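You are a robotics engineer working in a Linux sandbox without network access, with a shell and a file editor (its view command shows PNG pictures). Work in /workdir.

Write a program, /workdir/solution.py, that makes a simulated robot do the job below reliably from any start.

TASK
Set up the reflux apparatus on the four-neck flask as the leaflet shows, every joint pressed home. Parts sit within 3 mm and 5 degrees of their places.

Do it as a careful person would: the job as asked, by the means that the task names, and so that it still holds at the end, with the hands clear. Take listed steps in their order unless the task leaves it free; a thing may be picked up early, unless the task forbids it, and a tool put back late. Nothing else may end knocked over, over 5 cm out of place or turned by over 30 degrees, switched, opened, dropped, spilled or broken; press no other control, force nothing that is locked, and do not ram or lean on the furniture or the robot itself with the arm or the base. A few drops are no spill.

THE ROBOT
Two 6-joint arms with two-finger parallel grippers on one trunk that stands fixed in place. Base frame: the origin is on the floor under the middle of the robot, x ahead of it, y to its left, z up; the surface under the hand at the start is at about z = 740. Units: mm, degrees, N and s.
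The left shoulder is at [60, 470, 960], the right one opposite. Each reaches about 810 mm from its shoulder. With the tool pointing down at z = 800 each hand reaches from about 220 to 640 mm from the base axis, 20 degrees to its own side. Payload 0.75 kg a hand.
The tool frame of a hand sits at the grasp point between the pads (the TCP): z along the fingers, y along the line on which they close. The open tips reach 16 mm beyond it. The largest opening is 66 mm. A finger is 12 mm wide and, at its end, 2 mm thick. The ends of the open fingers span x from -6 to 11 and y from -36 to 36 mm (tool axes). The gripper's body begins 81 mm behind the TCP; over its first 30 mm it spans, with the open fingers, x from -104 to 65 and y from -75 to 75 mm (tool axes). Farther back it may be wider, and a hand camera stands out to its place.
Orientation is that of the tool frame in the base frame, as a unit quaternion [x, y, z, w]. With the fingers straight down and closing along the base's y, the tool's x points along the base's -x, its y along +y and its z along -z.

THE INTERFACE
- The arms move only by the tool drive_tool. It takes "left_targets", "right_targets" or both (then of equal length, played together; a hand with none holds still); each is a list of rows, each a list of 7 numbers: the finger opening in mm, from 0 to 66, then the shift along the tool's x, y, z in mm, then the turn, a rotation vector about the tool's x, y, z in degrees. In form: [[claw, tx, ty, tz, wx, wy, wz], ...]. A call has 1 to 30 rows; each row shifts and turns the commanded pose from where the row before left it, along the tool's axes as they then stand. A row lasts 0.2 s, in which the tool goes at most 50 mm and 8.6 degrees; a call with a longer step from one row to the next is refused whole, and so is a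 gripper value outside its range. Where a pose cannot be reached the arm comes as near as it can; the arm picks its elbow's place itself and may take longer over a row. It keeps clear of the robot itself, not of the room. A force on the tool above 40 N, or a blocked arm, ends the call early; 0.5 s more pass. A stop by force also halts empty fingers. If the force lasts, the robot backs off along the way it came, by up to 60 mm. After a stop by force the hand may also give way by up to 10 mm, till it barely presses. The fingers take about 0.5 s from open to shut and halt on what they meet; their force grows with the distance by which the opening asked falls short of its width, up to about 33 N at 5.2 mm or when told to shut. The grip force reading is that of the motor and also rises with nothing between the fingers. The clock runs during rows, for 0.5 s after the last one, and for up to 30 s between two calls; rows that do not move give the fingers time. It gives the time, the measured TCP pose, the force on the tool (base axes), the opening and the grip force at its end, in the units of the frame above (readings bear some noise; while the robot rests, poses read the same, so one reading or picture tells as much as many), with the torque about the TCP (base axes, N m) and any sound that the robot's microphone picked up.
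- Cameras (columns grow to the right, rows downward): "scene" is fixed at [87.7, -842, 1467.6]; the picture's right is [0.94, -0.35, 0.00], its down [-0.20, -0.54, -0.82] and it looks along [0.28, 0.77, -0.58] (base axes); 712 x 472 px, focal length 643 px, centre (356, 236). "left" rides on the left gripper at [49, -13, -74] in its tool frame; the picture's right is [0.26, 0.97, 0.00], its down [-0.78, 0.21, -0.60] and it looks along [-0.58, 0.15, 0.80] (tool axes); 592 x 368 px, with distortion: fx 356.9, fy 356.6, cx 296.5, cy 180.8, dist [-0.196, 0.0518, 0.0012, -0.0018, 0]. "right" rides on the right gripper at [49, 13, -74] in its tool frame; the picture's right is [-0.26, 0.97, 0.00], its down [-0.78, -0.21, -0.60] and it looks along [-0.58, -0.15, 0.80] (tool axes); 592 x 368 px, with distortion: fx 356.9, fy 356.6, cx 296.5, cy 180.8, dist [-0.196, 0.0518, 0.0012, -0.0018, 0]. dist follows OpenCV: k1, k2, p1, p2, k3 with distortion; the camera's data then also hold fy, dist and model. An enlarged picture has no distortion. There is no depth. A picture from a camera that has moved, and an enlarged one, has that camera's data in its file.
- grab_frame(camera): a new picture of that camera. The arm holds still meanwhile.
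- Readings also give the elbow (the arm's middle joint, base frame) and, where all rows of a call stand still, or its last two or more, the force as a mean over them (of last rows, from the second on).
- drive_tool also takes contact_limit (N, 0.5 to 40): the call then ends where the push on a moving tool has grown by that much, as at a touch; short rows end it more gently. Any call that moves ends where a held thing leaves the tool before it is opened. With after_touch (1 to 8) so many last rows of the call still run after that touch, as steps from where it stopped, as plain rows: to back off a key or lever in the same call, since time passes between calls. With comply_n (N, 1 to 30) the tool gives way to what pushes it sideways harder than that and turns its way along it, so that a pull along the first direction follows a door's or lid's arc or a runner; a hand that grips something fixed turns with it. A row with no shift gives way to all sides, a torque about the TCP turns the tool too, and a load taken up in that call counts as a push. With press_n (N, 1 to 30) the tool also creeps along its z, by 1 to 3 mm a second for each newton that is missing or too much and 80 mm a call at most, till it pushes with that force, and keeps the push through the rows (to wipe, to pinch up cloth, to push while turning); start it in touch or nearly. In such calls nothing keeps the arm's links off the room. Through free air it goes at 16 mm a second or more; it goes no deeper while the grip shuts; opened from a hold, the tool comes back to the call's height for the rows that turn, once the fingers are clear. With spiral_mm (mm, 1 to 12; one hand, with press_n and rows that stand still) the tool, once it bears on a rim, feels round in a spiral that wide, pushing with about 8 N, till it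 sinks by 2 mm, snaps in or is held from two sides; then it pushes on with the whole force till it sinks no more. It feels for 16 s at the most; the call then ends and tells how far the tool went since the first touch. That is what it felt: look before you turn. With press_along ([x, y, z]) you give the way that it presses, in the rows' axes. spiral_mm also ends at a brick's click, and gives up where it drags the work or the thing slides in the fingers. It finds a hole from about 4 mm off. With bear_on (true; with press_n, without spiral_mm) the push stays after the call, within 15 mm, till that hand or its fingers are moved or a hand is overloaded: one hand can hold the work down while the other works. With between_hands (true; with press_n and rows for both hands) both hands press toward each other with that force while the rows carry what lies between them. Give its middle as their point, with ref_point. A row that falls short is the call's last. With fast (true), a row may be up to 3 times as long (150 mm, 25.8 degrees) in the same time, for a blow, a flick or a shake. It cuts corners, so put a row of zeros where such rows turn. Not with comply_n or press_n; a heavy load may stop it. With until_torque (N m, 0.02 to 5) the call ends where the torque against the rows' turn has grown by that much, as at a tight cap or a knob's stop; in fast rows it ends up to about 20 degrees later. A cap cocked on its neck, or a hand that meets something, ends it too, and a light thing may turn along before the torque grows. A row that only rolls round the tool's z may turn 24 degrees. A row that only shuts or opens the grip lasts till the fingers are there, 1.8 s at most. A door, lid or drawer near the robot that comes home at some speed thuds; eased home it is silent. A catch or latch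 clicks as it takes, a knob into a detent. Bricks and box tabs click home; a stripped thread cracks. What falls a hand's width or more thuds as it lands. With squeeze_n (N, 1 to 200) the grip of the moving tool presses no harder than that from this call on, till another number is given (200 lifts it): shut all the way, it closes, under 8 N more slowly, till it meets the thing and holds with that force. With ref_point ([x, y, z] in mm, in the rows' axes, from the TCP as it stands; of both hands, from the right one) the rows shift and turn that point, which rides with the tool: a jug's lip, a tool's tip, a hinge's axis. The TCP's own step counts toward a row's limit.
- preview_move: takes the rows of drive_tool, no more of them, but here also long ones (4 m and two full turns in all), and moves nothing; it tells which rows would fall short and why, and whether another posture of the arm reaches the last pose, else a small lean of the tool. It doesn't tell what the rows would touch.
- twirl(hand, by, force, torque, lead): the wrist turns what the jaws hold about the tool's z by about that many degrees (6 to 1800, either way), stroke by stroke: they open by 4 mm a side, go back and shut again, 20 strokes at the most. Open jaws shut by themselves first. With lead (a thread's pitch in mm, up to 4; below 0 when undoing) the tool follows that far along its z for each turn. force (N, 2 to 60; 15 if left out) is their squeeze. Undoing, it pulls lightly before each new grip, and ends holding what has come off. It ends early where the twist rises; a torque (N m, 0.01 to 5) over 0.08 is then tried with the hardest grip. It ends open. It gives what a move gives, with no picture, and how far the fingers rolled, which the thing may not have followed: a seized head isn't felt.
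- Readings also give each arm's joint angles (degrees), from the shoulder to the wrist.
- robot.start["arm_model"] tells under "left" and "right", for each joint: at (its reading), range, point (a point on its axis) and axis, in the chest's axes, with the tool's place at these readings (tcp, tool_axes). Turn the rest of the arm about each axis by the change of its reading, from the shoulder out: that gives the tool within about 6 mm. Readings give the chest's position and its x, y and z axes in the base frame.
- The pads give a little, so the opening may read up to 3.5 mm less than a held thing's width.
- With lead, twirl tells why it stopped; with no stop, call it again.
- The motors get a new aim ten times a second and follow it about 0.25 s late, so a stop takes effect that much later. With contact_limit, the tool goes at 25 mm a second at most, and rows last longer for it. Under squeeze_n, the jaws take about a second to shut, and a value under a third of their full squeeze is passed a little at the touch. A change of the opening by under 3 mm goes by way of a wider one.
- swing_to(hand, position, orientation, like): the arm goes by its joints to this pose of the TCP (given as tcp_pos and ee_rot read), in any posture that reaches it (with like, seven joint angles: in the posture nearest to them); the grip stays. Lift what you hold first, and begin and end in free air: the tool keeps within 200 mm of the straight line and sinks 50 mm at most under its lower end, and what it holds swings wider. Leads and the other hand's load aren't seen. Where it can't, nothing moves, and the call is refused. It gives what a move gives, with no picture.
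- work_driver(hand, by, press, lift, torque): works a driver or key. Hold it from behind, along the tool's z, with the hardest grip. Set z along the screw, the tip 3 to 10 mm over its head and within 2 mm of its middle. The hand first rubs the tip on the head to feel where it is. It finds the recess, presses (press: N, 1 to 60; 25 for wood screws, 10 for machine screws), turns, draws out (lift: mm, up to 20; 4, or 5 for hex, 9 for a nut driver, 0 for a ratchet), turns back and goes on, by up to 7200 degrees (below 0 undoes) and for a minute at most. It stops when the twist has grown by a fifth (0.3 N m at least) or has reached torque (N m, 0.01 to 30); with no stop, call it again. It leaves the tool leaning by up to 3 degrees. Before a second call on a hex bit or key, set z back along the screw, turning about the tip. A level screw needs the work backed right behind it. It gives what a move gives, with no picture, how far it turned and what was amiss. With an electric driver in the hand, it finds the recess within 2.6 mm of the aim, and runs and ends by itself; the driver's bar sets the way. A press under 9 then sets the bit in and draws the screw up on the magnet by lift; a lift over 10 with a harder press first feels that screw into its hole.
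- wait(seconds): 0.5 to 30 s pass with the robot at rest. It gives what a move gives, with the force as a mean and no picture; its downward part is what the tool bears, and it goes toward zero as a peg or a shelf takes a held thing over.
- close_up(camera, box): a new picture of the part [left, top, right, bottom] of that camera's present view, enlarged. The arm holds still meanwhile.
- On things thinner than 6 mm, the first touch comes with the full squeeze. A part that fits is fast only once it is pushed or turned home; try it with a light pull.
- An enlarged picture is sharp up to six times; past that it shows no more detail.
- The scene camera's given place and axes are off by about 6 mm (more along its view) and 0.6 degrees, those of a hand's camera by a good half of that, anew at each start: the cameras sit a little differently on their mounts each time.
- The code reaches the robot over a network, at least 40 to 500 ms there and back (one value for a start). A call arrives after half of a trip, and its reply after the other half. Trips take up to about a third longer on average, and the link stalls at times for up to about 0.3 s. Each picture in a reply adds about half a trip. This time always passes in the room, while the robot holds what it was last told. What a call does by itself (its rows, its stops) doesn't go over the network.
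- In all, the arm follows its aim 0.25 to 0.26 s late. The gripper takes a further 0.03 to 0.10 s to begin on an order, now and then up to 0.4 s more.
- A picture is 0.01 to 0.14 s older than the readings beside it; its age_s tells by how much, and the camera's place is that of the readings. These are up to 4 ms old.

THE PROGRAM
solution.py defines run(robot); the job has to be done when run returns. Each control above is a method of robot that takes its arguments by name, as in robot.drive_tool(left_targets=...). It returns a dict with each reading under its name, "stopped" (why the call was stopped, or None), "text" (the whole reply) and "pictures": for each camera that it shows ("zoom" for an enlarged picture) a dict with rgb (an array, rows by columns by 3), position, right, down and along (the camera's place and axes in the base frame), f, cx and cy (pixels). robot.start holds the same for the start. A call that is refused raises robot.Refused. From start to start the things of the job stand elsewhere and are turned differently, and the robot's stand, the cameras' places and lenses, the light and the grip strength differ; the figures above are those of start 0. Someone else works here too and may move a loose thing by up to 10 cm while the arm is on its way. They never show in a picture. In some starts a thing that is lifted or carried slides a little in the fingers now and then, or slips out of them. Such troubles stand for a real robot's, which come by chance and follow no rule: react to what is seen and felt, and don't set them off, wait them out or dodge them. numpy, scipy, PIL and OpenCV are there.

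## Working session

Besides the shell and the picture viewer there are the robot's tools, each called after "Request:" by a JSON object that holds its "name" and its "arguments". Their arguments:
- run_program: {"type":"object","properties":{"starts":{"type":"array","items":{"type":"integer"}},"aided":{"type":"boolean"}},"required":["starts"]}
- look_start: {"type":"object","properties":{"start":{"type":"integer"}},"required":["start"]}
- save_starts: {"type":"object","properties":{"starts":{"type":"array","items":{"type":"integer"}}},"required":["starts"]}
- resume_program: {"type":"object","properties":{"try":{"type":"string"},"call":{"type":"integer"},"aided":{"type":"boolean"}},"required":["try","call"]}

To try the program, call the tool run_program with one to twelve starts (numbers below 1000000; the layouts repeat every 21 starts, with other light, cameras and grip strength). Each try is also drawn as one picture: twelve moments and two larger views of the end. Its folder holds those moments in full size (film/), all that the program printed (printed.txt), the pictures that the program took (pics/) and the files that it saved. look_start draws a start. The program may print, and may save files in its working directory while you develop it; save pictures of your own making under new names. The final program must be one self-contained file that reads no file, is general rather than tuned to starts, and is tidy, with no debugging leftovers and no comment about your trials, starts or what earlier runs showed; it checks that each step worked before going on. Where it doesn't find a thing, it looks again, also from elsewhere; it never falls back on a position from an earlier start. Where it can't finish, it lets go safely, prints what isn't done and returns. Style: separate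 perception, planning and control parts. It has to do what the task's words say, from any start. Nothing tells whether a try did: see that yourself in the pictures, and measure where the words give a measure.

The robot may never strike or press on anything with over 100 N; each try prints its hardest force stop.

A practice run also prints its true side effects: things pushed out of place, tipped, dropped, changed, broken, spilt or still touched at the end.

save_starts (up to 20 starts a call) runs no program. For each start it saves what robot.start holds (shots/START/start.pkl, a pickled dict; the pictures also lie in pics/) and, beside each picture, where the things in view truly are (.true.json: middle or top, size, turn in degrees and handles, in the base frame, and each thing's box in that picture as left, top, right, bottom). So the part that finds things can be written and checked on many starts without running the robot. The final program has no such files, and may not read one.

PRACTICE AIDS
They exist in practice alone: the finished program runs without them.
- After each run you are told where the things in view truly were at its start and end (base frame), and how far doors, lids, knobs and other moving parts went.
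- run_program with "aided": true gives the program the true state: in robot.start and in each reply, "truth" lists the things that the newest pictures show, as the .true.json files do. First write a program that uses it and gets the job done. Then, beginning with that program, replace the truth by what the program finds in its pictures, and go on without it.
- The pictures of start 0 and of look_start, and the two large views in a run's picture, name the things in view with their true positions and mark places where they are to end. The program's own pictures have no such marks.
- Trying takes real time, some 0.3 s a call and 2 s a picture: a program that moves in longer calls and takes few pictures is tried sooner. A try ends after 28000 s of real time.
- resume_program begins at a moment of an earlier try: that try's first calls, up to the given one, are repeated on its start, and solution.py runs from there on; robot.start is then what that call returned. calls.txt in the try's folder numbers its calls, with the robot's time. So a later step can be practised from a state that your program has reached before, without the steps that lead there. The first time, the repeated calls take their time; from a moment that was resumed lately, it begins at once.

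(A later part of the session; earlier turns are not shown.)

View /workdir/tmp/v.png

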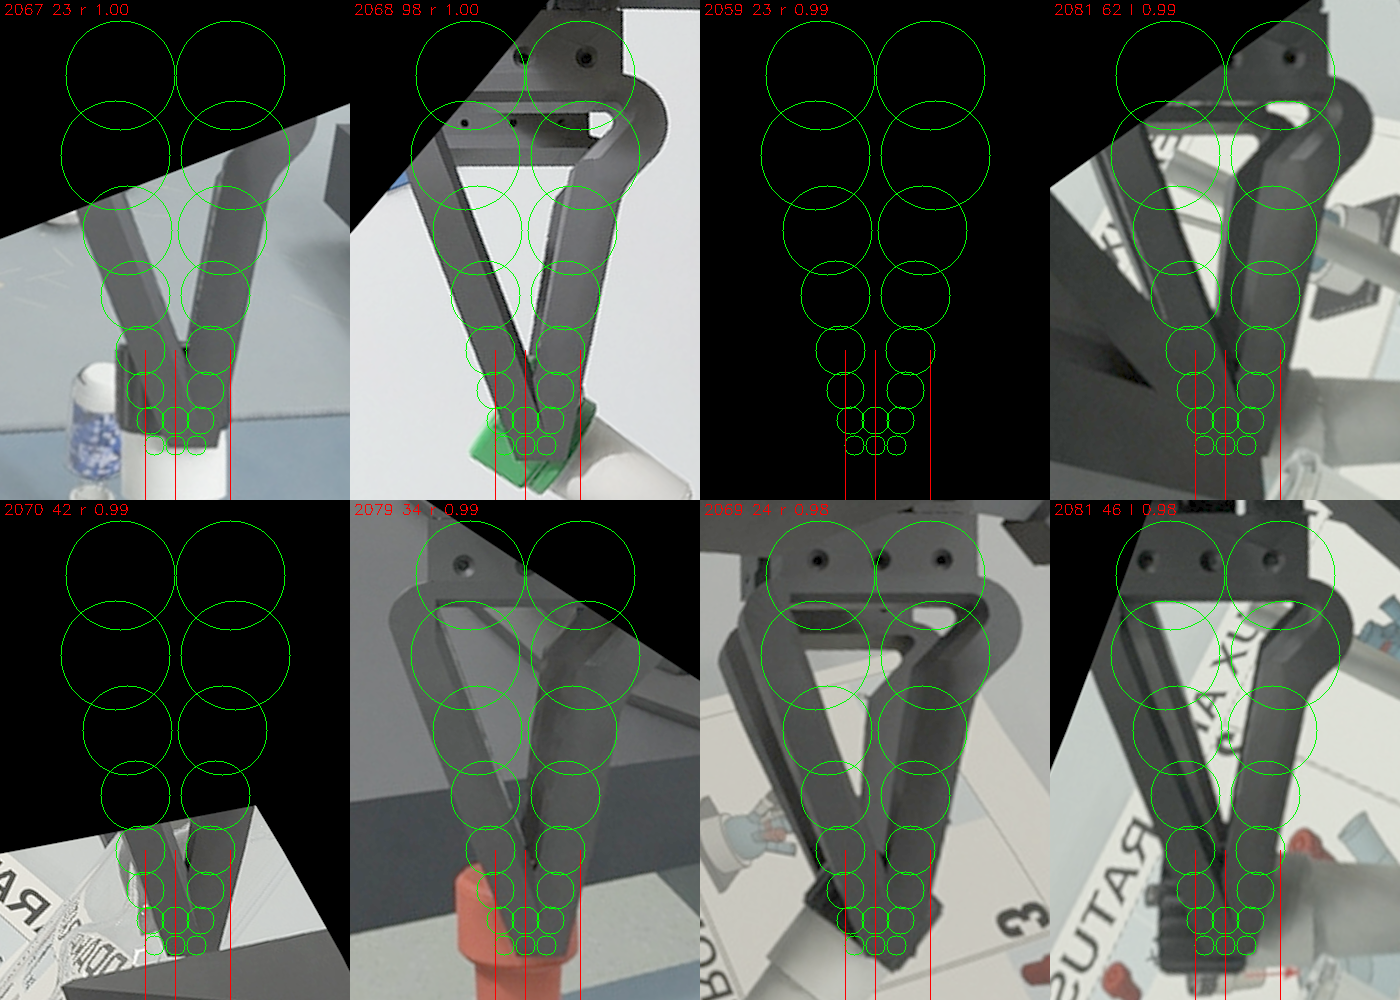

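```bash
. /workdir/env.sh; cd /workdir; tail -3 tmp/d.log; ps aux | grep -c train.py; grep -c . tmp/dry.log; grep -A1 FAIL tmp/dry.log; cat src/22_body.py src/45_grasps.py
```

```text
12000 7276 0.484 held 0.85 seated 0.85 inverted 0.77 recall 0.889 median 1.37 p90 3.59 false/pic 4.68
15000 9143 0.479 held 0.92 seated 0.83 inverted 0.81 recall 0.897 median 1.45 p90 3.76 false/pic 4.71
18000 10383 0.448 held 0.92 seated 0.88 inverted 0.85 recall 0.902 median 1.44 p90 3.47 false/pic 4.08
3
155
42 FAIL 73s [400.  50.] ho-43,250 ra-54,-196 ad102,-192L se68,20U12 co-125,-15U fu105,104U dr69,154U st95,-92U th-43,250U16 
     adap r h47 a70 o50 m17.5 | !! no hand gets at the septum | !! no hand gets at the septum | !! no hand gets at the septum | !! no hand gets at the septum | !! no hand gets at the septum | !! no hand gets at the septum | !! no hand gets at the septum | !! no hand gets at the septum | !! no hand gets at the septum | !! no hand gets at the septum | !! no hand gets at the septum
--
53 FAIL 96s [ 450. -200.] ho-41,228 ra4,-163 ad-114,208U16 se-151,19L co-86,-36U fu94,250U dr137,199U st-27,-262U th-41,228U16 
     adap r h46 a20 o50 m19.3 | sept r h40 a-40 o51 m15.3 | cond r h98 a-55 o60 m19.2 | funn l h166 a-40 o49 m18.3 | dryi r h59 a70 o53 m15.2 | !! the right arm finds no free way | dryi r h59 a70 o53 m12.7 | !! the right arm finds no free way | dryi r h59 a70 o53 m10.2 | !! the right arm finds no free way | dryi r h59 a70 o53 m7.7 | !! the right arm finds no free way | dryi r h59 a70 o53 m5.2 | !! the right arm finds no free way | dryi r h59 a70 o53 m2.7 | !! the right arm finds no free way | dryi r h59 a70 o53 m0.2 | !! the right arm finds no free way | dryi r h59 a70 o53 m-2.3 | !! the right arm finds no free way | dryi r h59 a70 o53 m-4.8 | !! the right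 arm finds no free way | dryi r h59 a70 o53 m-7.3 | !! the right arm finds no free way | dryi r h59 a70 o53 m-9.8 | REST rack [  88. -169.] 1 True
PLATFORM = Solids(pose(place=(-130, 0, TABLE)), (300, 700, 98, 0, 0))
TABLETOP = Solids(pose(place=(500, 0, TABLE - 300)), (1500, 1500, 300, 0, 0))


def hand_balls(hand, opening):
    """Balls that cover a gripper, in its tool frame: centre, radius, extra margin."""
    finger = [(14, 4.2, 1.2, 2), (9, 5, 2, 2.8), (3, 6, 3, 3.8), (-5, 7, 4.5, 5), (-16, 8, 7, 7),
              (-29, 9.5, 10, 9), (-44, 12, 13, 11), (-60, 11, 14, 11)]
    balls = [(x * spread, side * out, z, radius, min(3, max(0, -z / 15)))
             for z, spread, out, radius in finger for side in (1, -1) for x in ((-1, 0, 1) if z > 5 else (-1, 1))]
    balls += [(x, y, -83, 18, 6) for x in (-7, 7) for y in np.linspace(-62, 62, 6)]
    balls += [(32, 0, -85, 14, 5), (52, 13 if hand == 'right' else -13, -82, 17, 5), (-48, 0, -115, 20, 6),
              (-75, 0, -111, 29, 7), (-98, 0, -111, 29, 7)]
    balls = np.array(balls + [(-5, 0, z, 35, 7) for z in (-118, -145, -172)], float)
    return balls + np.multiply.outer(opening, np.outer(np.sign(balls[:, 1]) * (balls[:, 2] > -70), (0, 0.5, 0, 0, 0)))


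def hand_gaps(hand, tools, openings, solids, far):
    """From each ball of a gripper to the solids, margins taken off; tools has one more axis than openings."""
    balls = hand_balls(hand, openings)[..., None, :, :]
    return solids.distance(carry(tools, balls[..., :3]), balls[..., 3] + balls[..., 4], far)


def finger_solids(hand, opening):
    """The fingers as they hide things from a camera."""
    balls = hand_balls(hand, opening)
    balls = balls[balls[:, 2] > -70]
    return Solids.balls(balls[:, :3], balls[:, 3] + 1.5)


def gripper_solids(hand, opening):
    """A whole gripper as it hides things from another camera."""
    centres = [(0, 0, -84), (-72, 0, -111), (45, 0, -84), (-5, 0, -150)]
    sizes = [(24, 78, 20, 0, 0), (55, 38, 28, 0, 0), (25, 32, 20, 0, 0), (42, -1, 60, 0, 0)]
    return finger_solids(hand, opening) + Solids(pose(place=centres), sizes)


def link_balls(kinematics, q):
    """The tool's pose, and balls that cover the forearm and the upper arm: centres and radius."""
    elbow, wrist, tool = kinematics.chain(q)
    knee, share = kinematics.knee(q), np.linspace(0, 1, 8)[:, None]
    fore = wrist[..., None, :] + share * (elbow - wrist)[..., None, :]
    upper = knee[..., None, :] + (1.1 * share - 0.06) * (kinematics.shoulder - knee)[..., None, :]
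    return tool, np.concatenate([fore, upper], -2), 40.0


def link_solids(kinematics, q, margin=0.0):
    """An arm up to its wrist, with the column that it stands on."""
    _, links, radius = link_balls(kinematics, q)
    column = Solids(pose(place=kinematics.shoulder - 90 * UP), (70 + margin, -1, 135, 0, 0))
    return column + Solids.balls(links, np.full(len(links), radius + margin))


def arm_solids(kinematics, hand, q, opening, margin=1.0):
    """An arm as it stands in the way of something else."""
    balls = hand_balls(hand, opening)
    return link_solids(kinematics, q, 12 * margin) + Solids.balls(
        carry(kinematics.forward(q), balls[:, :3]), balls[:, 3] + margin * balls[:, 4])
NO_WAY = -1000.0
BACK = 45.0         # mm that a hand comes straight in, and goes straight out
HOVER = 18.0        # mm between a part's tip and its socket before it goes in


@dataclass
class Grasps:
    """Ways to hold a part. Those of one kind differ only by a turn about the part's axis."""
    holds: np.ndarray       # the tool's pose in the part's frame
    widths: np.ndarray
    merits: np.ndarray
    kinds: np.ndarray

    def __getitem__(self, index):
        return Grasps(self.holds[index], self.widths[index], self.merits[index], self.kinds[index])

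    @classmethod
    def repeated(cls, hold, width, count):
        return cls(np.tile(hold, (count, 1, 1)), np.full(count, width), np.zeros(count), np.zeros(count, int))


@cache
def grasps_of(name, fine=False):
    """All grasps across a part's axis: by height, by slant to the axis, by depth in the fingers and by turn."""
    shape, rows = PARTS[name], []
    slants = np.arange(10, 171, 10) if fine else np.array([20, 40, 55, 70, 90, 115, 140])
    for low, high, radius in shape.grips:
        heights = np.arange(high, low + 3, -2.5) if high - low < 20 else np.arange(high - 6, low + 3, -12)
        height, slant, depth = combinations(heights, np.r_[0, slants, -slants, 180], (7, 11.5))
        cosine, sine = np.cos(np.radians(slant)), np.abs(np.sin(np.radians(slant)))
        down, up = (np.minimum((16 + way * np.sign(cosine) * depth) / (np.abs(cosine) + 1e-6), 6 / (sine + 1e-6))
                    for way in (-1, 1))
        contact = np.minimum(height + up, high) - np.maximum(height - down, low)
        merit = np.minimum(contact, 14) / 9 - np.abs(height - shape.middle) / 150 - 0.7 * (depth > 10)
        merit += 0.3 * ((slant > -100) & (slant < 30)) + np.minimum(high - height + down, 20) / 12 - 1
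        rows.append(np.c_[height, slant, depth, np.full(len(height), 2 * radius), merit][contact > 6.5])
    rows = np.concatenate(rows)
    kinds, turns = combinations(np.arange(len(rows)), np.arange(0, 360, 7.5 if fine else 15))
    height, slant, depth, widths, merits = rows[kinds].T
    holds = lifted(upright(0, 0, height, turns) @ pose(about(1, 180 - slant)), -depth)
    grasps = Grasps(holds, widths, merits, kinds)
    return grasps[hand_gaps('right', holds[:, None], widths + 4, shape.solids, 2).min((1, 2)) > -0.3]


@dataclass
class Reach:
    """How an arm takes a part from a place, or brings it there."""
    hand: str
    frame: np.ndarray       # of the part in that place
    hold: np.ndarray
    width: float
    opening: float
    posture: np.ndarray
    lift: np.ndarray        # the straight move that frees the part from the place
    merit: float
    host: str = 'stand'     # the thing that the place belongs to
    direct: bool = False    # whether the same hold brings the part home


@dataclass
class Options:
    """Grasps of a part in places, rated for one hand."""
    hand: str
    frames: np.ndarray
    grasps: Grasps
    lift: np.ndarray
    merits: np.ndarray
    postures: np.ndarray
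    openings: np.ndarray

    @property
    def possible(self):
        return self.merits > NO_WAY / 2

    def reach(self, i, more=0.0):
        return Reach(self.hand, self.frames[i], self.grasps.holds[i], self.grasps.widths[i], self.openings[i],
                     self.postures[i], self.lift, self.merits[i] + more)

    def best(self, more=0.0):
        total = self.merits + more
        if total.max(initial=NO_WAY) < NO_WAY / 2:
            return None
        return self.reach(total.argmax(), (total - self.merits)[total.argmax()])


class Assessor:
    """Rates grasps for one hand: coming in open, and going out shut along a lift."""

    SPARES = (26, 13)       # mm by which the fingers open wider than what they hold

    def __init__(self, kinematics, hand, q, obstacles, slack=0.0):
        self.kinematics, self.hand, self.q, self.obstacles, self.slack = kinematics, hand, q, obstacles, slack
        self.tips = hand_balls(hand, 0)[:, 2] > -10

    def _roughly_free(self, tools):
        bulk = np.array([(0, 62, -83, 24), (0, -62, -83, 24), (-98, 0, -111, 36), (-5, 0, -172, 42), (48, 0, -82, 15)])
        return self.obstacles.distance(carry(tools, bulk[:, :3]), bulk[:, 3], 1).min(1) + self.slack > 0

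    def _comfort(self, ways, openings):
        gaps = hand_gaps(self.hand, ways, openings, self.obstacles, 13).min(1)
        near, far = gaps[:, self.tips].min(1) + self.slack / 3, gaps[:, ~self.tips].min(1) + self.slack
        return np.where(np.minimum(near, far) > 0.3, 2 * np.sqrt(np.clip(near / 4.5, 0, 1)) + np.clip(far / 12, 0, 1), NO_WAY)

    def _arm_merits(self, ways):
        """For the better of both wrist postures along ways of the tool: its merit, and its start."""
        kinematics = self.kinematics
        paths = kinematics.nearest(ways[:, None], kinematics.postures(ways[:, 0])[:, :, None])
        bent = np.nan_to_num(paths[..., 4] * np.sign(paths[..., :1, 4])) - Space.SINGULAR - 4
        ease = np.minimum(kinematics.room(paths) - Space.LEAST_ROOM, bent).min(-1)
        links, space = np.full(ease.shape, -1.0), Space(kinematics, self.hand, self.obstacles, Arm.WIDEST)
        links[ease > 0] = space.arm_clearance(paths[ease > 0][:, [0, 3, 6]]).min(-1)
        travel = norm(np.nan_to_num(paths[:, :, 0]) - self.q) / 400
        merits = np.where(links > 0, np.minimum(links / 20, 1) + np.minimum(ease / 15, 1) - travel, NO_WAY)
        return merits.max(1), paths[np.arange(len(ways)), merits.argmax(1), 0]

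    def options(self, name, frames, grasps, lift):
        frames, count = np.broadcast_to(frames, grasps.holds.shape), len(grasps.holds)
        options = Options(self.hand, frames, grasps, lift, np.full(count, NO_WAY), np.zeros((count, 6)), np.zeros(count))
        tools = frames @ grasps.holds
        chosen = np.nonzero(self.kinematics.room(self.kinematics.postures(tools)).max(1) > Space.LEAST_ROOM)[0]
        chosen = chosen[self._roughly_free(tools[chosen])]
        ways = np.stack([tools[chosen], *(lifted(tools[chosen], -share * BACK) for share in (0.3, 0.65, 1)),
                         *(shifted(tools[chosen], share * lift) for share in (0.3, 0.65, 1))], 1)
        merits, options.postures[chosen] = self._arm_merits(ways)
        good = merits > NO_WAY / 2
        merits[good] += self._comfort(ways[good][:, [0, 4, 5, 6]], grasps.widths[chosen[good]])
        good = merits > NO_WAY / 2
        behind = hand_gaps(self.hand, lifted(tools[chosen[good]], -1.8 * BACK)[:, None], grasps.widths[chosen[good]], self.obstacles, 15)
        merits[good] += behind.min((1, 2)) / 15 - 1
        for spare in self.SPARES:
            good = (merits > NO_WAY / 2) & (options.merits[chosen] < merits + 3 + spare / 40)
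            some, opening = chosen[good], grasps.widths[chosen[good]] + spare
            merit = merits[good] + self._comfort(ways[good, :4], opening) + spare / 40
            own = hand_gaps(self.hand, inverse(frames[some])[:, None] @ ways[good, :3], opening, PARTS[name].solids, 2)
            better = (merit > np.maximum(options.merits[some], NO_WAY / 2)) & (own.min((1, 2)) + self.slack > 1.5)
            options.merits[some[better]], options.openings[some[better]] = merit[better], opening[better]
        return options


def shared_gaps(hand, hold, width, grasps):
    """The gaps that the other hand, taking these grasps, keeps from this one as it holds and leaves."""
    least = Assessor.SPARES[1]
    balls = [(lifted(hold, -back), hand_balls(hand, width + spare)) for back, spare in ((0, 0), (0, least), (BACK / 3, least))]
    giver = sum((Solids.balls(b[:, :3], b[:, 3] + b[:, 4]).at(frame) for frame, b in balls), Solids())
    gaps = hand_gaps(other(hand), grasps.holds[:, None], grasps.widths, giver, 10).min((1, 2))
    ways = np.stack([lifted(grasps.holds[gaps > 2], -back) for back in (0, BACK / 3, BACK)], 1)
    coming = hand_gaps(other(hand), ways, grasps.widths[gaps > 2] + least, giver, 10).min((1, 2))
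    gaps[gaps > 2] = np.minimum(gaps[gaps > 2], coming)
    return gaps
```

```bash
. /workdir/env.sh; cd /workdir; cat src/47_planner.py src/40_space.py
```

```text
class Surroundings:
    """What stands in the arms' way, for the world as it is known."""

    FIELD = (0.8, 0.48)     # tangents of the half angles that a hand's camera sees

    def __init__(self, world, arms):
        self.world, self.arms = world, arms
        self.rng = np.random.default_rng(0)
        self.lacking = set()        # things that have not been found, and so may stand anywhere
        self.parked = {hand: self._parking(hand) for hand in HANDS}

    def _parking(self, hand):
        """A folded posture, out of the other arm's way, in which an arm hides least from the scene camera."""
        inward = 1 if hand == 'right' else -1
        postures = [np.array([inward * swing, -35.0, 125, 0, 70, 0]) for swing in (-10, 82, -45, -82)]
        places = np.transpose(combinations((280, 400, 520), np.arange(-400, 351, 50), TABLE + np.array([20, 140, 300])))
        weights, eye = np.exp(-((places[:, 1] + 50) / 300) ** 2), self.world.eye('scene', self.postures)[:3, 3]
        hidden = [np.average(~in_sight(places, eye, arm_solids(self.world.kinematics(hand), hand, q, Arm.WIDEST)), weights=weights)
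                  for q in postures]
        return postures[np.argmin(hidden + 0.008 * np.arange(len(postures)))]

    @property
    def postures(self):
        return {hand: arm.q for hand, arm in self.arms.items()}

    def room(self, without=()):
        """All that stands in the way, but for the arms and what they hold."""
        held = [name for name, holder in self.world.holders.items() if holder]
        solids = self.world.solids(self.postures, [*without, *held]) + PLATFORM + TABLETOP
        x, y = self.world.frame('leaflet')[:2, 3] if 'leaflet' in self.world.anchors else (620, 0)
        for beside in (-700, 700) + (-280, 0, 280) * ('leaflet' not in self.world.anchors):
            solids += SHAPES['leaflet'].solids.at(upright(x, y + beside, TABLE, 0))
        return solids + Solids(pose(place=(x + 197, 0, 1000)), (100, 1500, 1000, 0, 0))

    def load(self, hand):
        """Balls, in the tool's frame, that cover what a hand holds."""
        loads = [np.c_[carry(self.world.local(name), SHAPES[name].balls[:, :3]), SHAPES[name].balls[:, 3]]
                 for name, holder in self.world.holders.items() if holder == hand]
        return np.concatenate([np.zeros((0, 4)), *loads])

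    def arm(self, hand, loaded=True):
        """An arm, with its load or without, as it stands in the other's way."""
        kinematics, arm, load = self.world.kinematics(hand), self.arms[hand], self.load(hand)
        solids = arm_solids(kinematics, hand, arm.q, arm.width, margin=float(loaded))
        return solids + Solids.balls(carry(kinematics.forward(arm.q), load[:, :3]), load[:, 3]) if loaded else solids

    def space(self, hand, also=Solids()):
        obstacles = self.room() + self.arm(other(hand)) + also
        kinematics = self.world.kinematics(hand).admitting(self.arms[hand].q, Space.LEAST_ROOM + 1)
        return Space(kinematics, hand, obstacles, self.arms[hand].width, self.load(hand))

    def _unseen(self):
        """The layer above the table in which lacking things may stand."""
        heights = [SHAPES[name].length + 20 if name in PARTS else 250 for name in self.lacking]
        return Solids(pose(place=(500, 0, TABLE)), (300, 1500, max(heights), 0, 0)) if heights else Solids()

    def route(self, hand, posture, efforts=((150, 28), (300, 28), (300, 18), (600, 12))):
        """Corner postures of a clear way for an arm, or None. An effort is a number of tries and a berth."""
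        space, start = self.space(hand, self._unseen()), self.arms[hand].q
        if space.clearance(np.array([start, posture])).min() < -10:
            space = self.space(hand)
        return next(filter(None, (Router(space, start, posture, berth).search(self.rng, tries) for tries, berth in efforts)), None)

    def stand_off(self, reach, distances):
        """The distances and postures at which a hand stops on its straight way in: far off if it can, and near."""
        kinematics, backs = self.world.kinematics(reach.hand), np.arange(BACK, max(distances) + 1, 5)
        path = [reach.posture]
        for back in backs:
            path.append(kinematics.nearest(lifted(reach.frame @ reach.hold, -back), path[-1]))
        obstacles = self.room() + self.arm(other(reach.hand))
        space = Space(kinematics, reach.hand, obstacles, reach.opening)
        clearances = space.clearance(np.array(path[1:]))
        free = np.logical_and.accumulate((clearances > min(clearances[0] - 2, 8)) & space.steady(np.array(path[1:])))
        far = [(backs[i], path[i + 1]) for i in np.nonzero(free & np.isin(backs, distances))[0][-1:]]
        return far + [(BACK, path[1])]

    def sweep(self, reach):
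        """An arm as it will stand when it has put a part down, and when it has drawn back."""
        kinematics = self.world.kinematics(reach.hand)
        path = kinematics.nearest(lifted(reach.frame @ reach.hold, [0, -BACK]), reach.posture)
        return sum((arm_solids(kinematics, reach.hand, q, reach.opening) for q in path), Solids())

    def viewpoints(self, hand, points, about_things=(), doubt=np.eye(3), also=Solids(), nearest=230.0):
        """Postures, the best first, from which a hand's camera sees the points and lessens a doubt most."""
        count, kinematics, arm, middle = 1500, self.world.kinematics(hand), self.arms[hand], points.mean(0)
        bearing, dip, roll, aside, over, away = self.rng.uniform(
            (-180, 0, -180, -0.15, -0.25, nearest), (180, 80, 180, 0.15, -0.05, nearest + 250), (count, 6)).T
        turns = about(2, bearing) @ about(1, 90 + dip) @ about(2, np.where(np.arange(count) % 3, roll / 4 - 90, roll))
        eyes = pose(turns, middle - away[:, None] * np.einsum('nij,nj->ni', turns, unit(np.c_[aside, over, np.ones(count)])))
        q = kinematics.postures(eyes @ inverse(self.world.mount(hand))).reshape(-1, 6)
        space = self.space(hand, also + self._unseen())
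        q = q[(kinematics.room(q) > 10) & space.steady(q)]
        q = q[space.clearance(q) > 25]
        eyes = kinematics.forward(q) @ self.world.mount(hand)
        places, seen = eyes[:, :3, 3], carry(inverse(eyes), points).reshape(-1, 3)
        shown = (np.abs(seen[:, :2]) < seen[:, 2:] * self.FIELD).all(1)
        shown &= in_sight(seen, np.zeros(3), finger_solids(hand, Arm.WIDEST).at(inverse(self.world.mount(hand))))
        screens = self.world.solids(self.postures, about_things) + self.arm(other(hand), loaded=False)
        shown &= in_sight(np.tile(points, (len(q), 1)), np.repeat(places, len(points), 0), screens, clear=3)
        along = unit(middle - places)
        gain = 8 * (np.eye(3) - along[:, :, None] * along[:, None]) / np.trace(doubt)
        left = np.trace(np.linalg.solve(np.eye(3) + doubt @ gain, doubt), axis1=1, axis2=2) / np.trace(doubt)
        merits = 3 * shown.reshape(-1, len(points)).mean(1) - 3 * left - norm(middle - places) / 400 - norm(q - arm.q) / 300
        return [(merits[i], hand, q[i]) for i in np.argsort(-merits)[:4]]


class Planner(Surroundings):
    """Chooses the part to move next, and the hand, the grasp and the place for it."""

    def _supposing(self, seated=(), gone=(), placed=None):
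        """A planner for the world with some parts home, taken away or placed elsewhere."""
        planner = copy.copy(self)
        planner.world = copy.deepcopy(self.world)
        for name in seated:
            planner.world.put(name, planner.seat(name), np.ones(6))
        for name in gone:
            planner.world.forget(name)
        for name, frame in (placed or {}).items():
            planner.world.put(name, frame, np.ones(6))
        return planner

    def _some(self, merits, count):
        """The indices of a varied choice among the good ones."""
        order = np.argsort(-merits - self.rng.uniform(0, 1.5, len(merits)))[:count]
        return order[merits[order] > NO_WAY / 2]

    def _assessor(self, hand, name, slack=0.0):
        beside = arm_solids(self.world.kinematics(other(hand)), other(hand), self.parked[other(hand)], Arm.WIDEST)
        return Assessor(self.world.kinematics(hand), hand, self.arms[hand].q, self.room([name]) + beside, slack)

    def _in_hand(self, name):
        hand = self.world.holders[name]
        return hand, inverse(self.world.local(name)), self.arms[hand].width + 1

    def _balls(self, name, frames):
        return carry(frames, SHAPES[name].balls[:, :3]), SHAPES[name].balls[:, 3]

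    def seat(self, name):
        """The frame that a part has when it is home."""
        host, socket = SEATS[name]
        mouth = self.world.frame(host) @ SHAPES[host].sockets[socket]
        return lifted(mouth, -PARTS[name].depth) @ pose(about(2, FACINGS.get(name, 0)))

    def turn_off_seat(self, name):
        """By how many degrees a part is turned about its axis from the way that it should face."""
        return heading((inverse(self.seat(name)) @ self.world.frame(name))[:3, 0])

    def snapped_frame(self, name):
        """The seat, turned about its axis as the part stands in it."""
        return self.seat(name) @ pose(about(2, self.turn_off_seat(name)))

    def off_seat(self, name):
        """By how many mm and degrees a part lies off its seat."""
        frame, seat = self.world.frame(name), self.seat(name)
        return norm(carry(frame - seat, PARTS[name].depth * UP)), angle_between(frame[:3, 2], seat[:3, 2])

    def in_socket(self, name):
        distance, angle = self.off_seat(name)
        return distance < 12 and angle < 12

    def _loose(self, but=None):
        return [name for name in PARTS if name in self.world.anchors and not self.world.holders[name] and name != but]

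    def _burdened(self, name):
        """Whether another part rests on this one."""
        centres, radii = self._balls(name, self.world.frame(name))
        for second in self._loose(name):
            others, sizes = self._balls(second, self.world.frame(second))
            between = others[:, None] - centres
            gaps = norm(between) - radii - sizes[:, None]
            if gaps.min() < 2 and unit(between.reshape(-1, 3)[gaps.argmin()])[2] > 0.5:
                return True
        return False

    def way_out(self, name):
        """The straight move that frees a part from where it rests, or None."""
        frame = self.world.frame(name)
        if self._burdened(name):
            return None
        sleeves = [self.world.frame(host) @ mouth for host in self.world.anchors
                   for mouth in SHAPES[host].sockets.values() if host != name and not self.world.holders[host]]
        for x, y, z in (carry(inverse(frame), mouth[:3, 3]) for mouth in sleeves):
            if np.hypot(x, y) < 8 and 0 < z < PARTS[name].depth + 5:
                return frame[:3, 2] * (z + HOVER)
        bearing, lean = combinations(np.arange(0, 360, 30), (0, 25, 50))
        lifts = 35 * (about(2, bearing) @ about(1, lean))[..., 2]
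        frames = shifted(frame, lifts[:, None] * np.array([0.15, 0.3, 0.65, 1])[:, None])
        gaps = self.world.solids(self.postures, [name]).distance(*self._balls(name, frames), far=8).min(-1)
        return lifts[(gaps.sum(1) - lean / 8).argmax()]

    def _picks(self, name, fine):
        """Both hands' options for picking a part up, if there is any."""
        lift = self.way_out(name)
        picks = [self._assessor(hand, name).options(name, self.world.frame(name), grasps_of(name, fine), lift)
                 for hand in HANDS if lift is not None]
        return [options for options in picks if options.possible.any()]

    def _can_pick(self, name):
        return bool(self._picks(name, False) or self._picks(name, True))

    def in_the_way(self, todo):
        """The part that has to be set aside first, so that each can be picked up in its turn; or None."""
        for i, name in enumerate(todo):
            if self._supposing(seated=todo[:i])._can_pick(name):
                continue
            if self._can_pick(name):
                return name
            centres, radii = self._balls(name, self.world.frame(name))
            near = sorted((second for second in todo if second != name), key=lambda second: SHAPES[second].solids.at(
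                self.world.frame(second)).distance(centres, radii, 300).min())
            for gone in (near[:1], near[1:2], near[:2], near[:3]):
                if gone and self._supposing(gone=gone)._can_pick(name):
                    return next(filter(self._can_pick, gone), None)
        return None

    def _at_seat(self, hand, name, frames, grasps, slack=0.0):
        lift = self.seat(name)[:3, 2] * (PARTS[name].depth + HOVER)
        return self._assessor(hand, name, slack).options(name, frames, grasps, lift)

    def _seating_merits(self, hand, name, faced, grasps, wanted):
        """For each wanted grasp, how well it would bring the part home."""
        merits = np.full(len(wanted), NO_WAY)
        tried = wanted if faced else np.isin(grasps.kinds, grasps.kinds[wanted])
        merits[tried] = self._at_seat(hand, name, self.seat(name), grasps[tried]).merits + grasps.merits[tried]
        best_of_kind = np.full(len(wanted), NO_WAY)
        np.maximum.at(best_of_kind, grasps.kinds, merits)
        return merits if faced else best_of_kind[grasps.kinds]

    def seating(self, name, faced):
        """How the hand that holds a part brings it home, or None."""
        hand, hold, width = self._in_hand(name)
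        frames = self.seat(name) @ pose(about(2, np.arange(0, 1 if faced else 360, 5)))
        reach = self._at_seat(hand, name, frames, Grasps.repeated(hold, width, len(frames)), slack=2.0).best()
        return reach and replace(reach, host=SEATS[name][0], direct=True)

    def _for_passing(self, name, faced, picks):
        """For each of a hand's picks, how well the other hand could take over and bring the part home."""
        grasps = grasps_of(name)
        seats = self._seating_merits(other(picks.hand), name, faced, grasps, np.ones(len(grasps.kinds), bool))
        onward, takers = np.zeros(len(picks.merits)), self._some(seats, 150)
        for i in self._some(picks.merits + picks.grasps.merits, 25):
            gaps = shared_gaps(picks.hand, picks.grasps.holds[i], picks.grasps.widths[i], grasps[takers])
            onward[i] = np.max((seats[takers] + gaps / 3)[gaps > 2], initial=0)
        return onward + picks.grasps.merits

    def picking(self, name, faced, homeward=True, shun=()):
        """How to pick a part up, best so that the same grasp brings it home, or else aside; or None."""
        picks = []
        for fine in (False, True):
            picks, found = self._picks(name, fine) or picks, []
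            for options in picks:
                for failed in shun:
                    alike = angle_between((options.frames @ options.grasps.holds)[:, :3, 2], (failed.frame @ failed.hold)[:3, 2])
                    options.merits -= 2.5 * (alike < 25) * (failed.hand == options.hand)
                found.append(options.best(self._seating_merits(options.hand, name, faced, options.grasps, options.possible)
                                          if homeward else self._for_resting(name, options)))
            if any(found):
                return replace(max(filter(None, found), key=lambda reach: reach.merit), direct=homeward)
        found = [options.best(self._for_passing(name, faced, options)) for options in picks]
        return max(found, key=lambda reach: reach.merit, default=None)

    def still_fits(self, name, reach):
        """Whether a held part can go to its place as it now sits in the fingers."""
        hand, hold, width = self._in_hand(name)
        step = gap(reach.frame @ reach.hold, reach.frame @ hold)
        if norm(step[:3]) > 15 or norm(step[3:]) > 12:
            return False
        options = self._assessor(hand, name, slack=3.0).options(name, reach.frame, Grasps.repeated(hold, width, 1), reach.lift)
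        return options.possible[0] or (norm(step[:3]) < 2.5 and norm(step[3:]) < 2.5)

    def handover(self, name, faced):
        """The giver's and the taker's reach for passing a part to the other hand in the air, or None."""
        giver, hold, width = self._in_hand(name)
        taker, grasps, room = other(giver), grasps_of(name), self.room([name])
        seats = self._seating_merits(taker, name, faced, grasps, np.ones(len(grasps.kinds), bool))
        onward = np.where(seats > NO_WAY / 2, seats, grasps.merits - 4)
        some = self._some(onward, 2500)
        gaps = shared_gaps(giver, hold, width, grasps[some])
        onward = np.where(gaps > 3, onward[some] + gaps / 3, NO_WAY)
        middles = self.rng.uniform((270, -260, 860), (430, 260, 1120), (5000, 3))
        frames = lifted(pose(Rotation.random(len(middles), self.rng).as_matrix(), middles), -hold[2, 3])
        frames = frames[room.distance(*self._balls(name, frames)).min(1) > 35]
        giving, taking = (Assessor(self.world.kinematics(hand), hand, self.arms[hand].q, room, slack)
                          for hand, slack in ((giver, 2.0), (taker, 0.0)))
        gifts = giving.options(name, frames, Grasps.repeated(hold, width, len(frames)), 0 * UP)
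        a, b = combinations(self._some(gifts.merits, 150), self._some(onward, 40))
        takes = taking.options(name, frames[a], grasps[some[b]], 0 * UP)
        for i in self._some(gifts.merits[a] + takes.merits + onward[b], 60):
            gift, take = (replace(reach, opening=reach.width + Assessor.SPARES[1])
                          for reach in (gifts.reach(a[i]), takes.reach(i)))
            if self._links_clear(gift, take) and self._links_clear(take, gift):
                return gift, replace(take, direct=seats[some[b[i]]] > NO_WAY / 2)
        return None

    def _links_clear(self, moving, resting):
        """Whether the links of an arm that comes or goes straight keep clear of the other arm."""
        kinematics = self.world.kinematics(moving.hand)
        path = kinematics.nearest(lifted(moving.frame @ moving.hold, [0, -BACK]), moving.posture)
        standing = arm_solids(self.world.kinematics(resting.hand), resting.hand, resting.posture, resting.opening)
        return Space(kinematics, moving.hand, standing, moving.opening).arm_clearance(path).min() > 10

    def _table_places(self, name):
        """Free places for a part, standing or lying on the table, and their merits."""
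        shape, around = PARTS[name], self.world.solids(self.postures, [name])
        x, y, yaw, roll, fall = self.rng.uniform((-150, -310, 0, 0, 0), (130, 320, 360, 360, 9), (6000, 5)).T
        tilt = self.rng.choice([90, 0] if name != 'thermometer' else [90], len(x))
        frames = lifted(upright(x, y, 0, yaw) @ pose(about(1, tilt) @ about(2, roll)), -shape.middle)
        steady = np.where(tilt, 1 - fall / 4, 2 if shape.length < 100 else -1)
        for rolls in ([0], np.arange(0, 360, 45)):
            frames = (frames[:400 if len(rolls) > 1 else None, None] @ pose(about(2, rolls))).reshape(-1, 4, 4)
            tilt, fall, steady = (np.repeat(some, len(rolls))[:len(frames)] for some in (tilt, fall, steady))
            centres, radii = self._balls(name, frames)
            frames[:, 2, 3] = np.where(tilt, frames[:, 2, 3] - (centres[..., 2] - radii).min(1) + fall, 0)
            free = around.distance(*self._balls(name, self.world.frame('stand') @ frames)).min(1)
            good = (free > 20) & (centres[..., 0].min(1) > -165) & (np.abs(centres[..., 1]).max(1) < 330)
            frames, tilt, fall, steady, free = (some[good] for some in (frames, tilt, fall, steady, free))
        return self.world.frame('stand') @ frames, free / 50 + steady

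    def _rests(self, name, origin):
        """Free places for a part, best away from where it came from: their hosts, frames and merits."""
        frames, merits = self._table_places(name)
        hosts = ['stand'] * len(frames)
        for host, place in CUPS.get(PARTS[name].foot, ()):
            if host in self.world.anchors:
                turned = self.world.frame(host) @ upright(*place, np.arange(0, 360, 10))
                free = self.world.solids(self.postures, [name, host]).distance(*self._balls(name, turned)).min(1)
                hosts, frames = hosts + [host] * len(turned), np.r_[frames, turned]
                merits = np.r_[merits, np.where(free > 15, free / 50 + 4, NO_WAY)]
        middles = carry(frames, PARTS[name].middle * UP)[:, :2]
        merits -= 20 * (norm(middles - carry(origin, PARTS[name].middle * UP)[:2]) < 60)
        for second in ['stand', *self._loose(name)]:
            apart = norm(middles - carry(self.world.frame(second), SHAPES[second].middle * UP)[:2])
            merits -= np.maximum((190 if second == 'stand' else 130) - apart, 0) / 20
        return hosts, frames, merits - np.abs(middles[:, 1] - self.seat(name)[1, 3]) / 200

    def _at_rests(self, hand, name, frames, hold, width):
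        lift = UP * (min(PARTS[name].depth, 70) + HOVER)
        return self._assessor(hand, name, slack=1.0).options(name, frames, Grasps.repeated(hold, width, len(frames)), lift)

    def _for_resting(self, name, picks):
        """For each of a hand's picks, how well it could set the part down elsewhere."""
        _, frames, merits = self._rests(name, self.world.frame(name))
        onward = np.full(len(picks.merits), -30.0)
        for i in self._some(picks.merits + picks.grasps.merits, 16):
            options = self._at_rests(picks.hand, name, frames, picks.grasps.holds[i], picks.grasps.widths[i])
            onward[i] = np.sort(np.r_[[-25.0] * 4, np.maximum(options.merits + merits, -25)])[-4:].mean()
        return onward + picks.grasps.merits

    def resting(self, name, todo, faced, origin):
        """How the hand that holds a part sets it down, best where it can be taken straight home from; or None."""
        hand, hold, width = self._in_hand(name)
        hosts, frames, merits = self._rests(name, origin)
        options, middles = self._at_rests(hand, name, frames, hold, width), carry(frames, PARTS[name].middle * UP)[:, :2]
        merits, first = merits + options.merits, None
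        for _ in range(6):
            if merits.max(initial=NO_WAY) < NO_WAY / 2:
                break
            i = merits.argmax()
            reach = replace(options.reach(i), host=hosts[i], merit=merits[i])
            later = self._supposing(seated=todo[:todo.index(name)], placed={name: frames[i]}).picking(name, faced)
            if later and later.direct:
                return replace(reach, direct=True)
            first = first or reach
            merits[norm(middles - middles[i]) < 70] = NO_WAY
        return first
# --------------------------------------------------------------------------
# Planning: paths, grasps, viewpoints and places
# --------------------------------------------------------------------------
class Space:
    """How far one arm, with its opening and its load, stays from everything else."""

    FAR = 40.0
    LEAST_ROOM = 6.0
    SINGULAR = 12.0
    NEAREST_LOAD = 235.0

    def __init__(self, kinematics, hand, obstacles, opening, load=None):
        self.kinematics, self.obstacles = kinematics, obstacles
        balls = hand_balls(hand, opening)
        self.bulky = balls[balls[:, 2] < -70][:-3]
        self.load = np.zeros((0, 4)) if load is None else load
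        self.centres = np.r_[balls[:, :3], self.load[:, :3]]
        self.radii = np.r_[balls[:, 3] + balls[:, 4], self.load[:, 3]]

    def _free(self, centres, radii):
        return self.obstacles.distance(centres, radii, self.FAR).min(-1)

    def hand_clearance(self, tool):
        return self._free(carry(tool, self.centres), self.radii)

    def arm_clearance(self, q):
        """Of the links from the room, and of the hand from its own arm; negative past a joint's end."""
        room = self.kinematics.room(q)
        tool, links, radius = link_balls(self.kinematics, np.nan_to_num(q))
        own = np.r_[self.bulky[:, :4], self.load]
        apart = norm(carry(tool, own[:, :3])[..., None, :] - links[..., None, 1:, :]) - own[:, 3:] - radius
        behind = carry(tool, self.centres[[0, -1]])[..., 0].min(-1) - 40
        free = np.minimum.reduce([self._free(links, radius + 12), 5 * apart.min((-1, -2)), behind])
        return np.where(room > self.LEAST_ROOM, free, -50.0)

    def clearance(self, q):
        return np.minimum(self.arm_clearance(q), self.hand_clearance(self.kinematics.forward(np.nan_to_num(q))))

    def steady(self, q):
        """Whether postures keep away from a stretched wrist, where small moves need large turns."""
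        return np.abs(np.nan_to_num(q[..., 4])) > self.SINGULAR + 4


class Router:
    """Grows two trees of postures toward each other, then cuts the path short."""

    REACH = np.array([7.0, 7.0, 6.0, 3.0, 3.5, 1.5])    # mm of travel for each degree
    CROSSING = np.array([0.7, 0.7, 0.7, 2.5, 0, 0])     # how slow other joints must be where the wrist passes straight

    def __init__(self, space, start, goal, berth):
        self.space, self.ends, self.berth = space, np.array([start, goal]), berth
        self.slack = np.clip(space.clearance(self.ends), -15, berth ** 2 / 40) - 1
        self.places = self._landmarks(self.ends)
        self.least_bend = min(space.SINGULAR, np.abs(self.ends[:, 4]).min() - 1)

    def _landmarks(self, q):
        return carry(self.space.kinematics.forward(q), [(0, 0, 0), (-90, 0, -110), (0, 70, -80)])

    def _length(self, step):
        return norm(step * self.REACH)

    def _clear_share(self, a, b):
        """The share of the way from a to b that keeps its distance, which grows away from the ends."""
        count = int(self._length(b - a) / 14) + 1
        q = a + (b - a) * np.arange(1, count + 1)[:, None] / count
        away = norm(self._landmarks(q)[:, None] - self.places).max(-1)
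        fine = self.space.clearance(q) >= np.minimum((self.slack + self.berth * away / 140).min(1), self.berth)
        bent = np.abs(q[:, 4]) > self.least_bend
        if (np.abs(b - a) * self.CROSSING).max() > abs(b[4] - a[4]):
            fine &= bent
        if len(self.space.load):
            loads = carry(self.space.kinematics.forward(np.r_[self.ends, q]), self.space.load[:, :3].mean(0))
            fine &= loads[2:, 0] > min(self.space.NEAREST_LOAD + 40, loads[:2, 0].min() - 10)
        halts = np.nonzero((np.logical_and.accumulate(fine) & bent)[:count if fine.all() else max(0, fine.argmin() - 1)])[0]
        return (halts.max(initial=-1) + 1) / count

    def _sample(self, rng):
        share = rng.random()
        spread = rng.choice([0.25, 0.6, 1.2]) * np.array([25, 25, 25, 40, 40, 50])
        q = self.ends[0] + share * (self.ends[1] - self.ends[0]) + spread * rng.normal(size=6) - [0, 8, 4, 0, 0, 0]
        if self.ends[0, 4] * self.ends[1, 4] > 0 and self.berth > 20:
            q[4] = np.copysign(q[4], self.ends[0, 4])
        return q

    def _grow(self, tree, target):
        nearest = min(tree, key=lambda path: self._length(path[-1] - target))
        share = self._clear_share(nearest[-1], target)
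        if share > 0:
            tree.append(nearest + [nearest[-1] + share * (target - nearest[-1])])
        return share

    def search(self, rng, tries):
        if self._clear_share(*self.ends) == 1:
            return list(self.ends)
        trees = [[[self.ends[0]]], [[self.ends[1]]]]
        for turn in range(tries):
            first, second = trees[turn % 2], trees[1 - turn % 2]
            if self._grow(first, self._sample(rng)) > 0 and self._grow(second, first[-1][-1]) == 1:
                return self._shorten(trees[0][-1] + trees[1][-1][-2::-1], rng)
        return None

    def _shorten(self, path, rng):
        for _ in range(30):
            if len(path) < 3:
                break
            i, j = sorted(rng.choice(len(path) - 1, 2, replace=False))
            a, b = (path[k] + share * (path[k + 1] - path[k]) for k, share in zip((i, j), rng.random(2)))
            if abs(a[4]) > self.least_bend and self._clear_share(a, b) == 1:
                path = path[:i + 1] + [a, b] + path[j + 1:]
        k = 1
        while k < len(path) - 1:
            if self._clear_share(path[k - 1], path[k + 1]) == 1:
                del path[k]
            else:
                k += 1
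        return path
```

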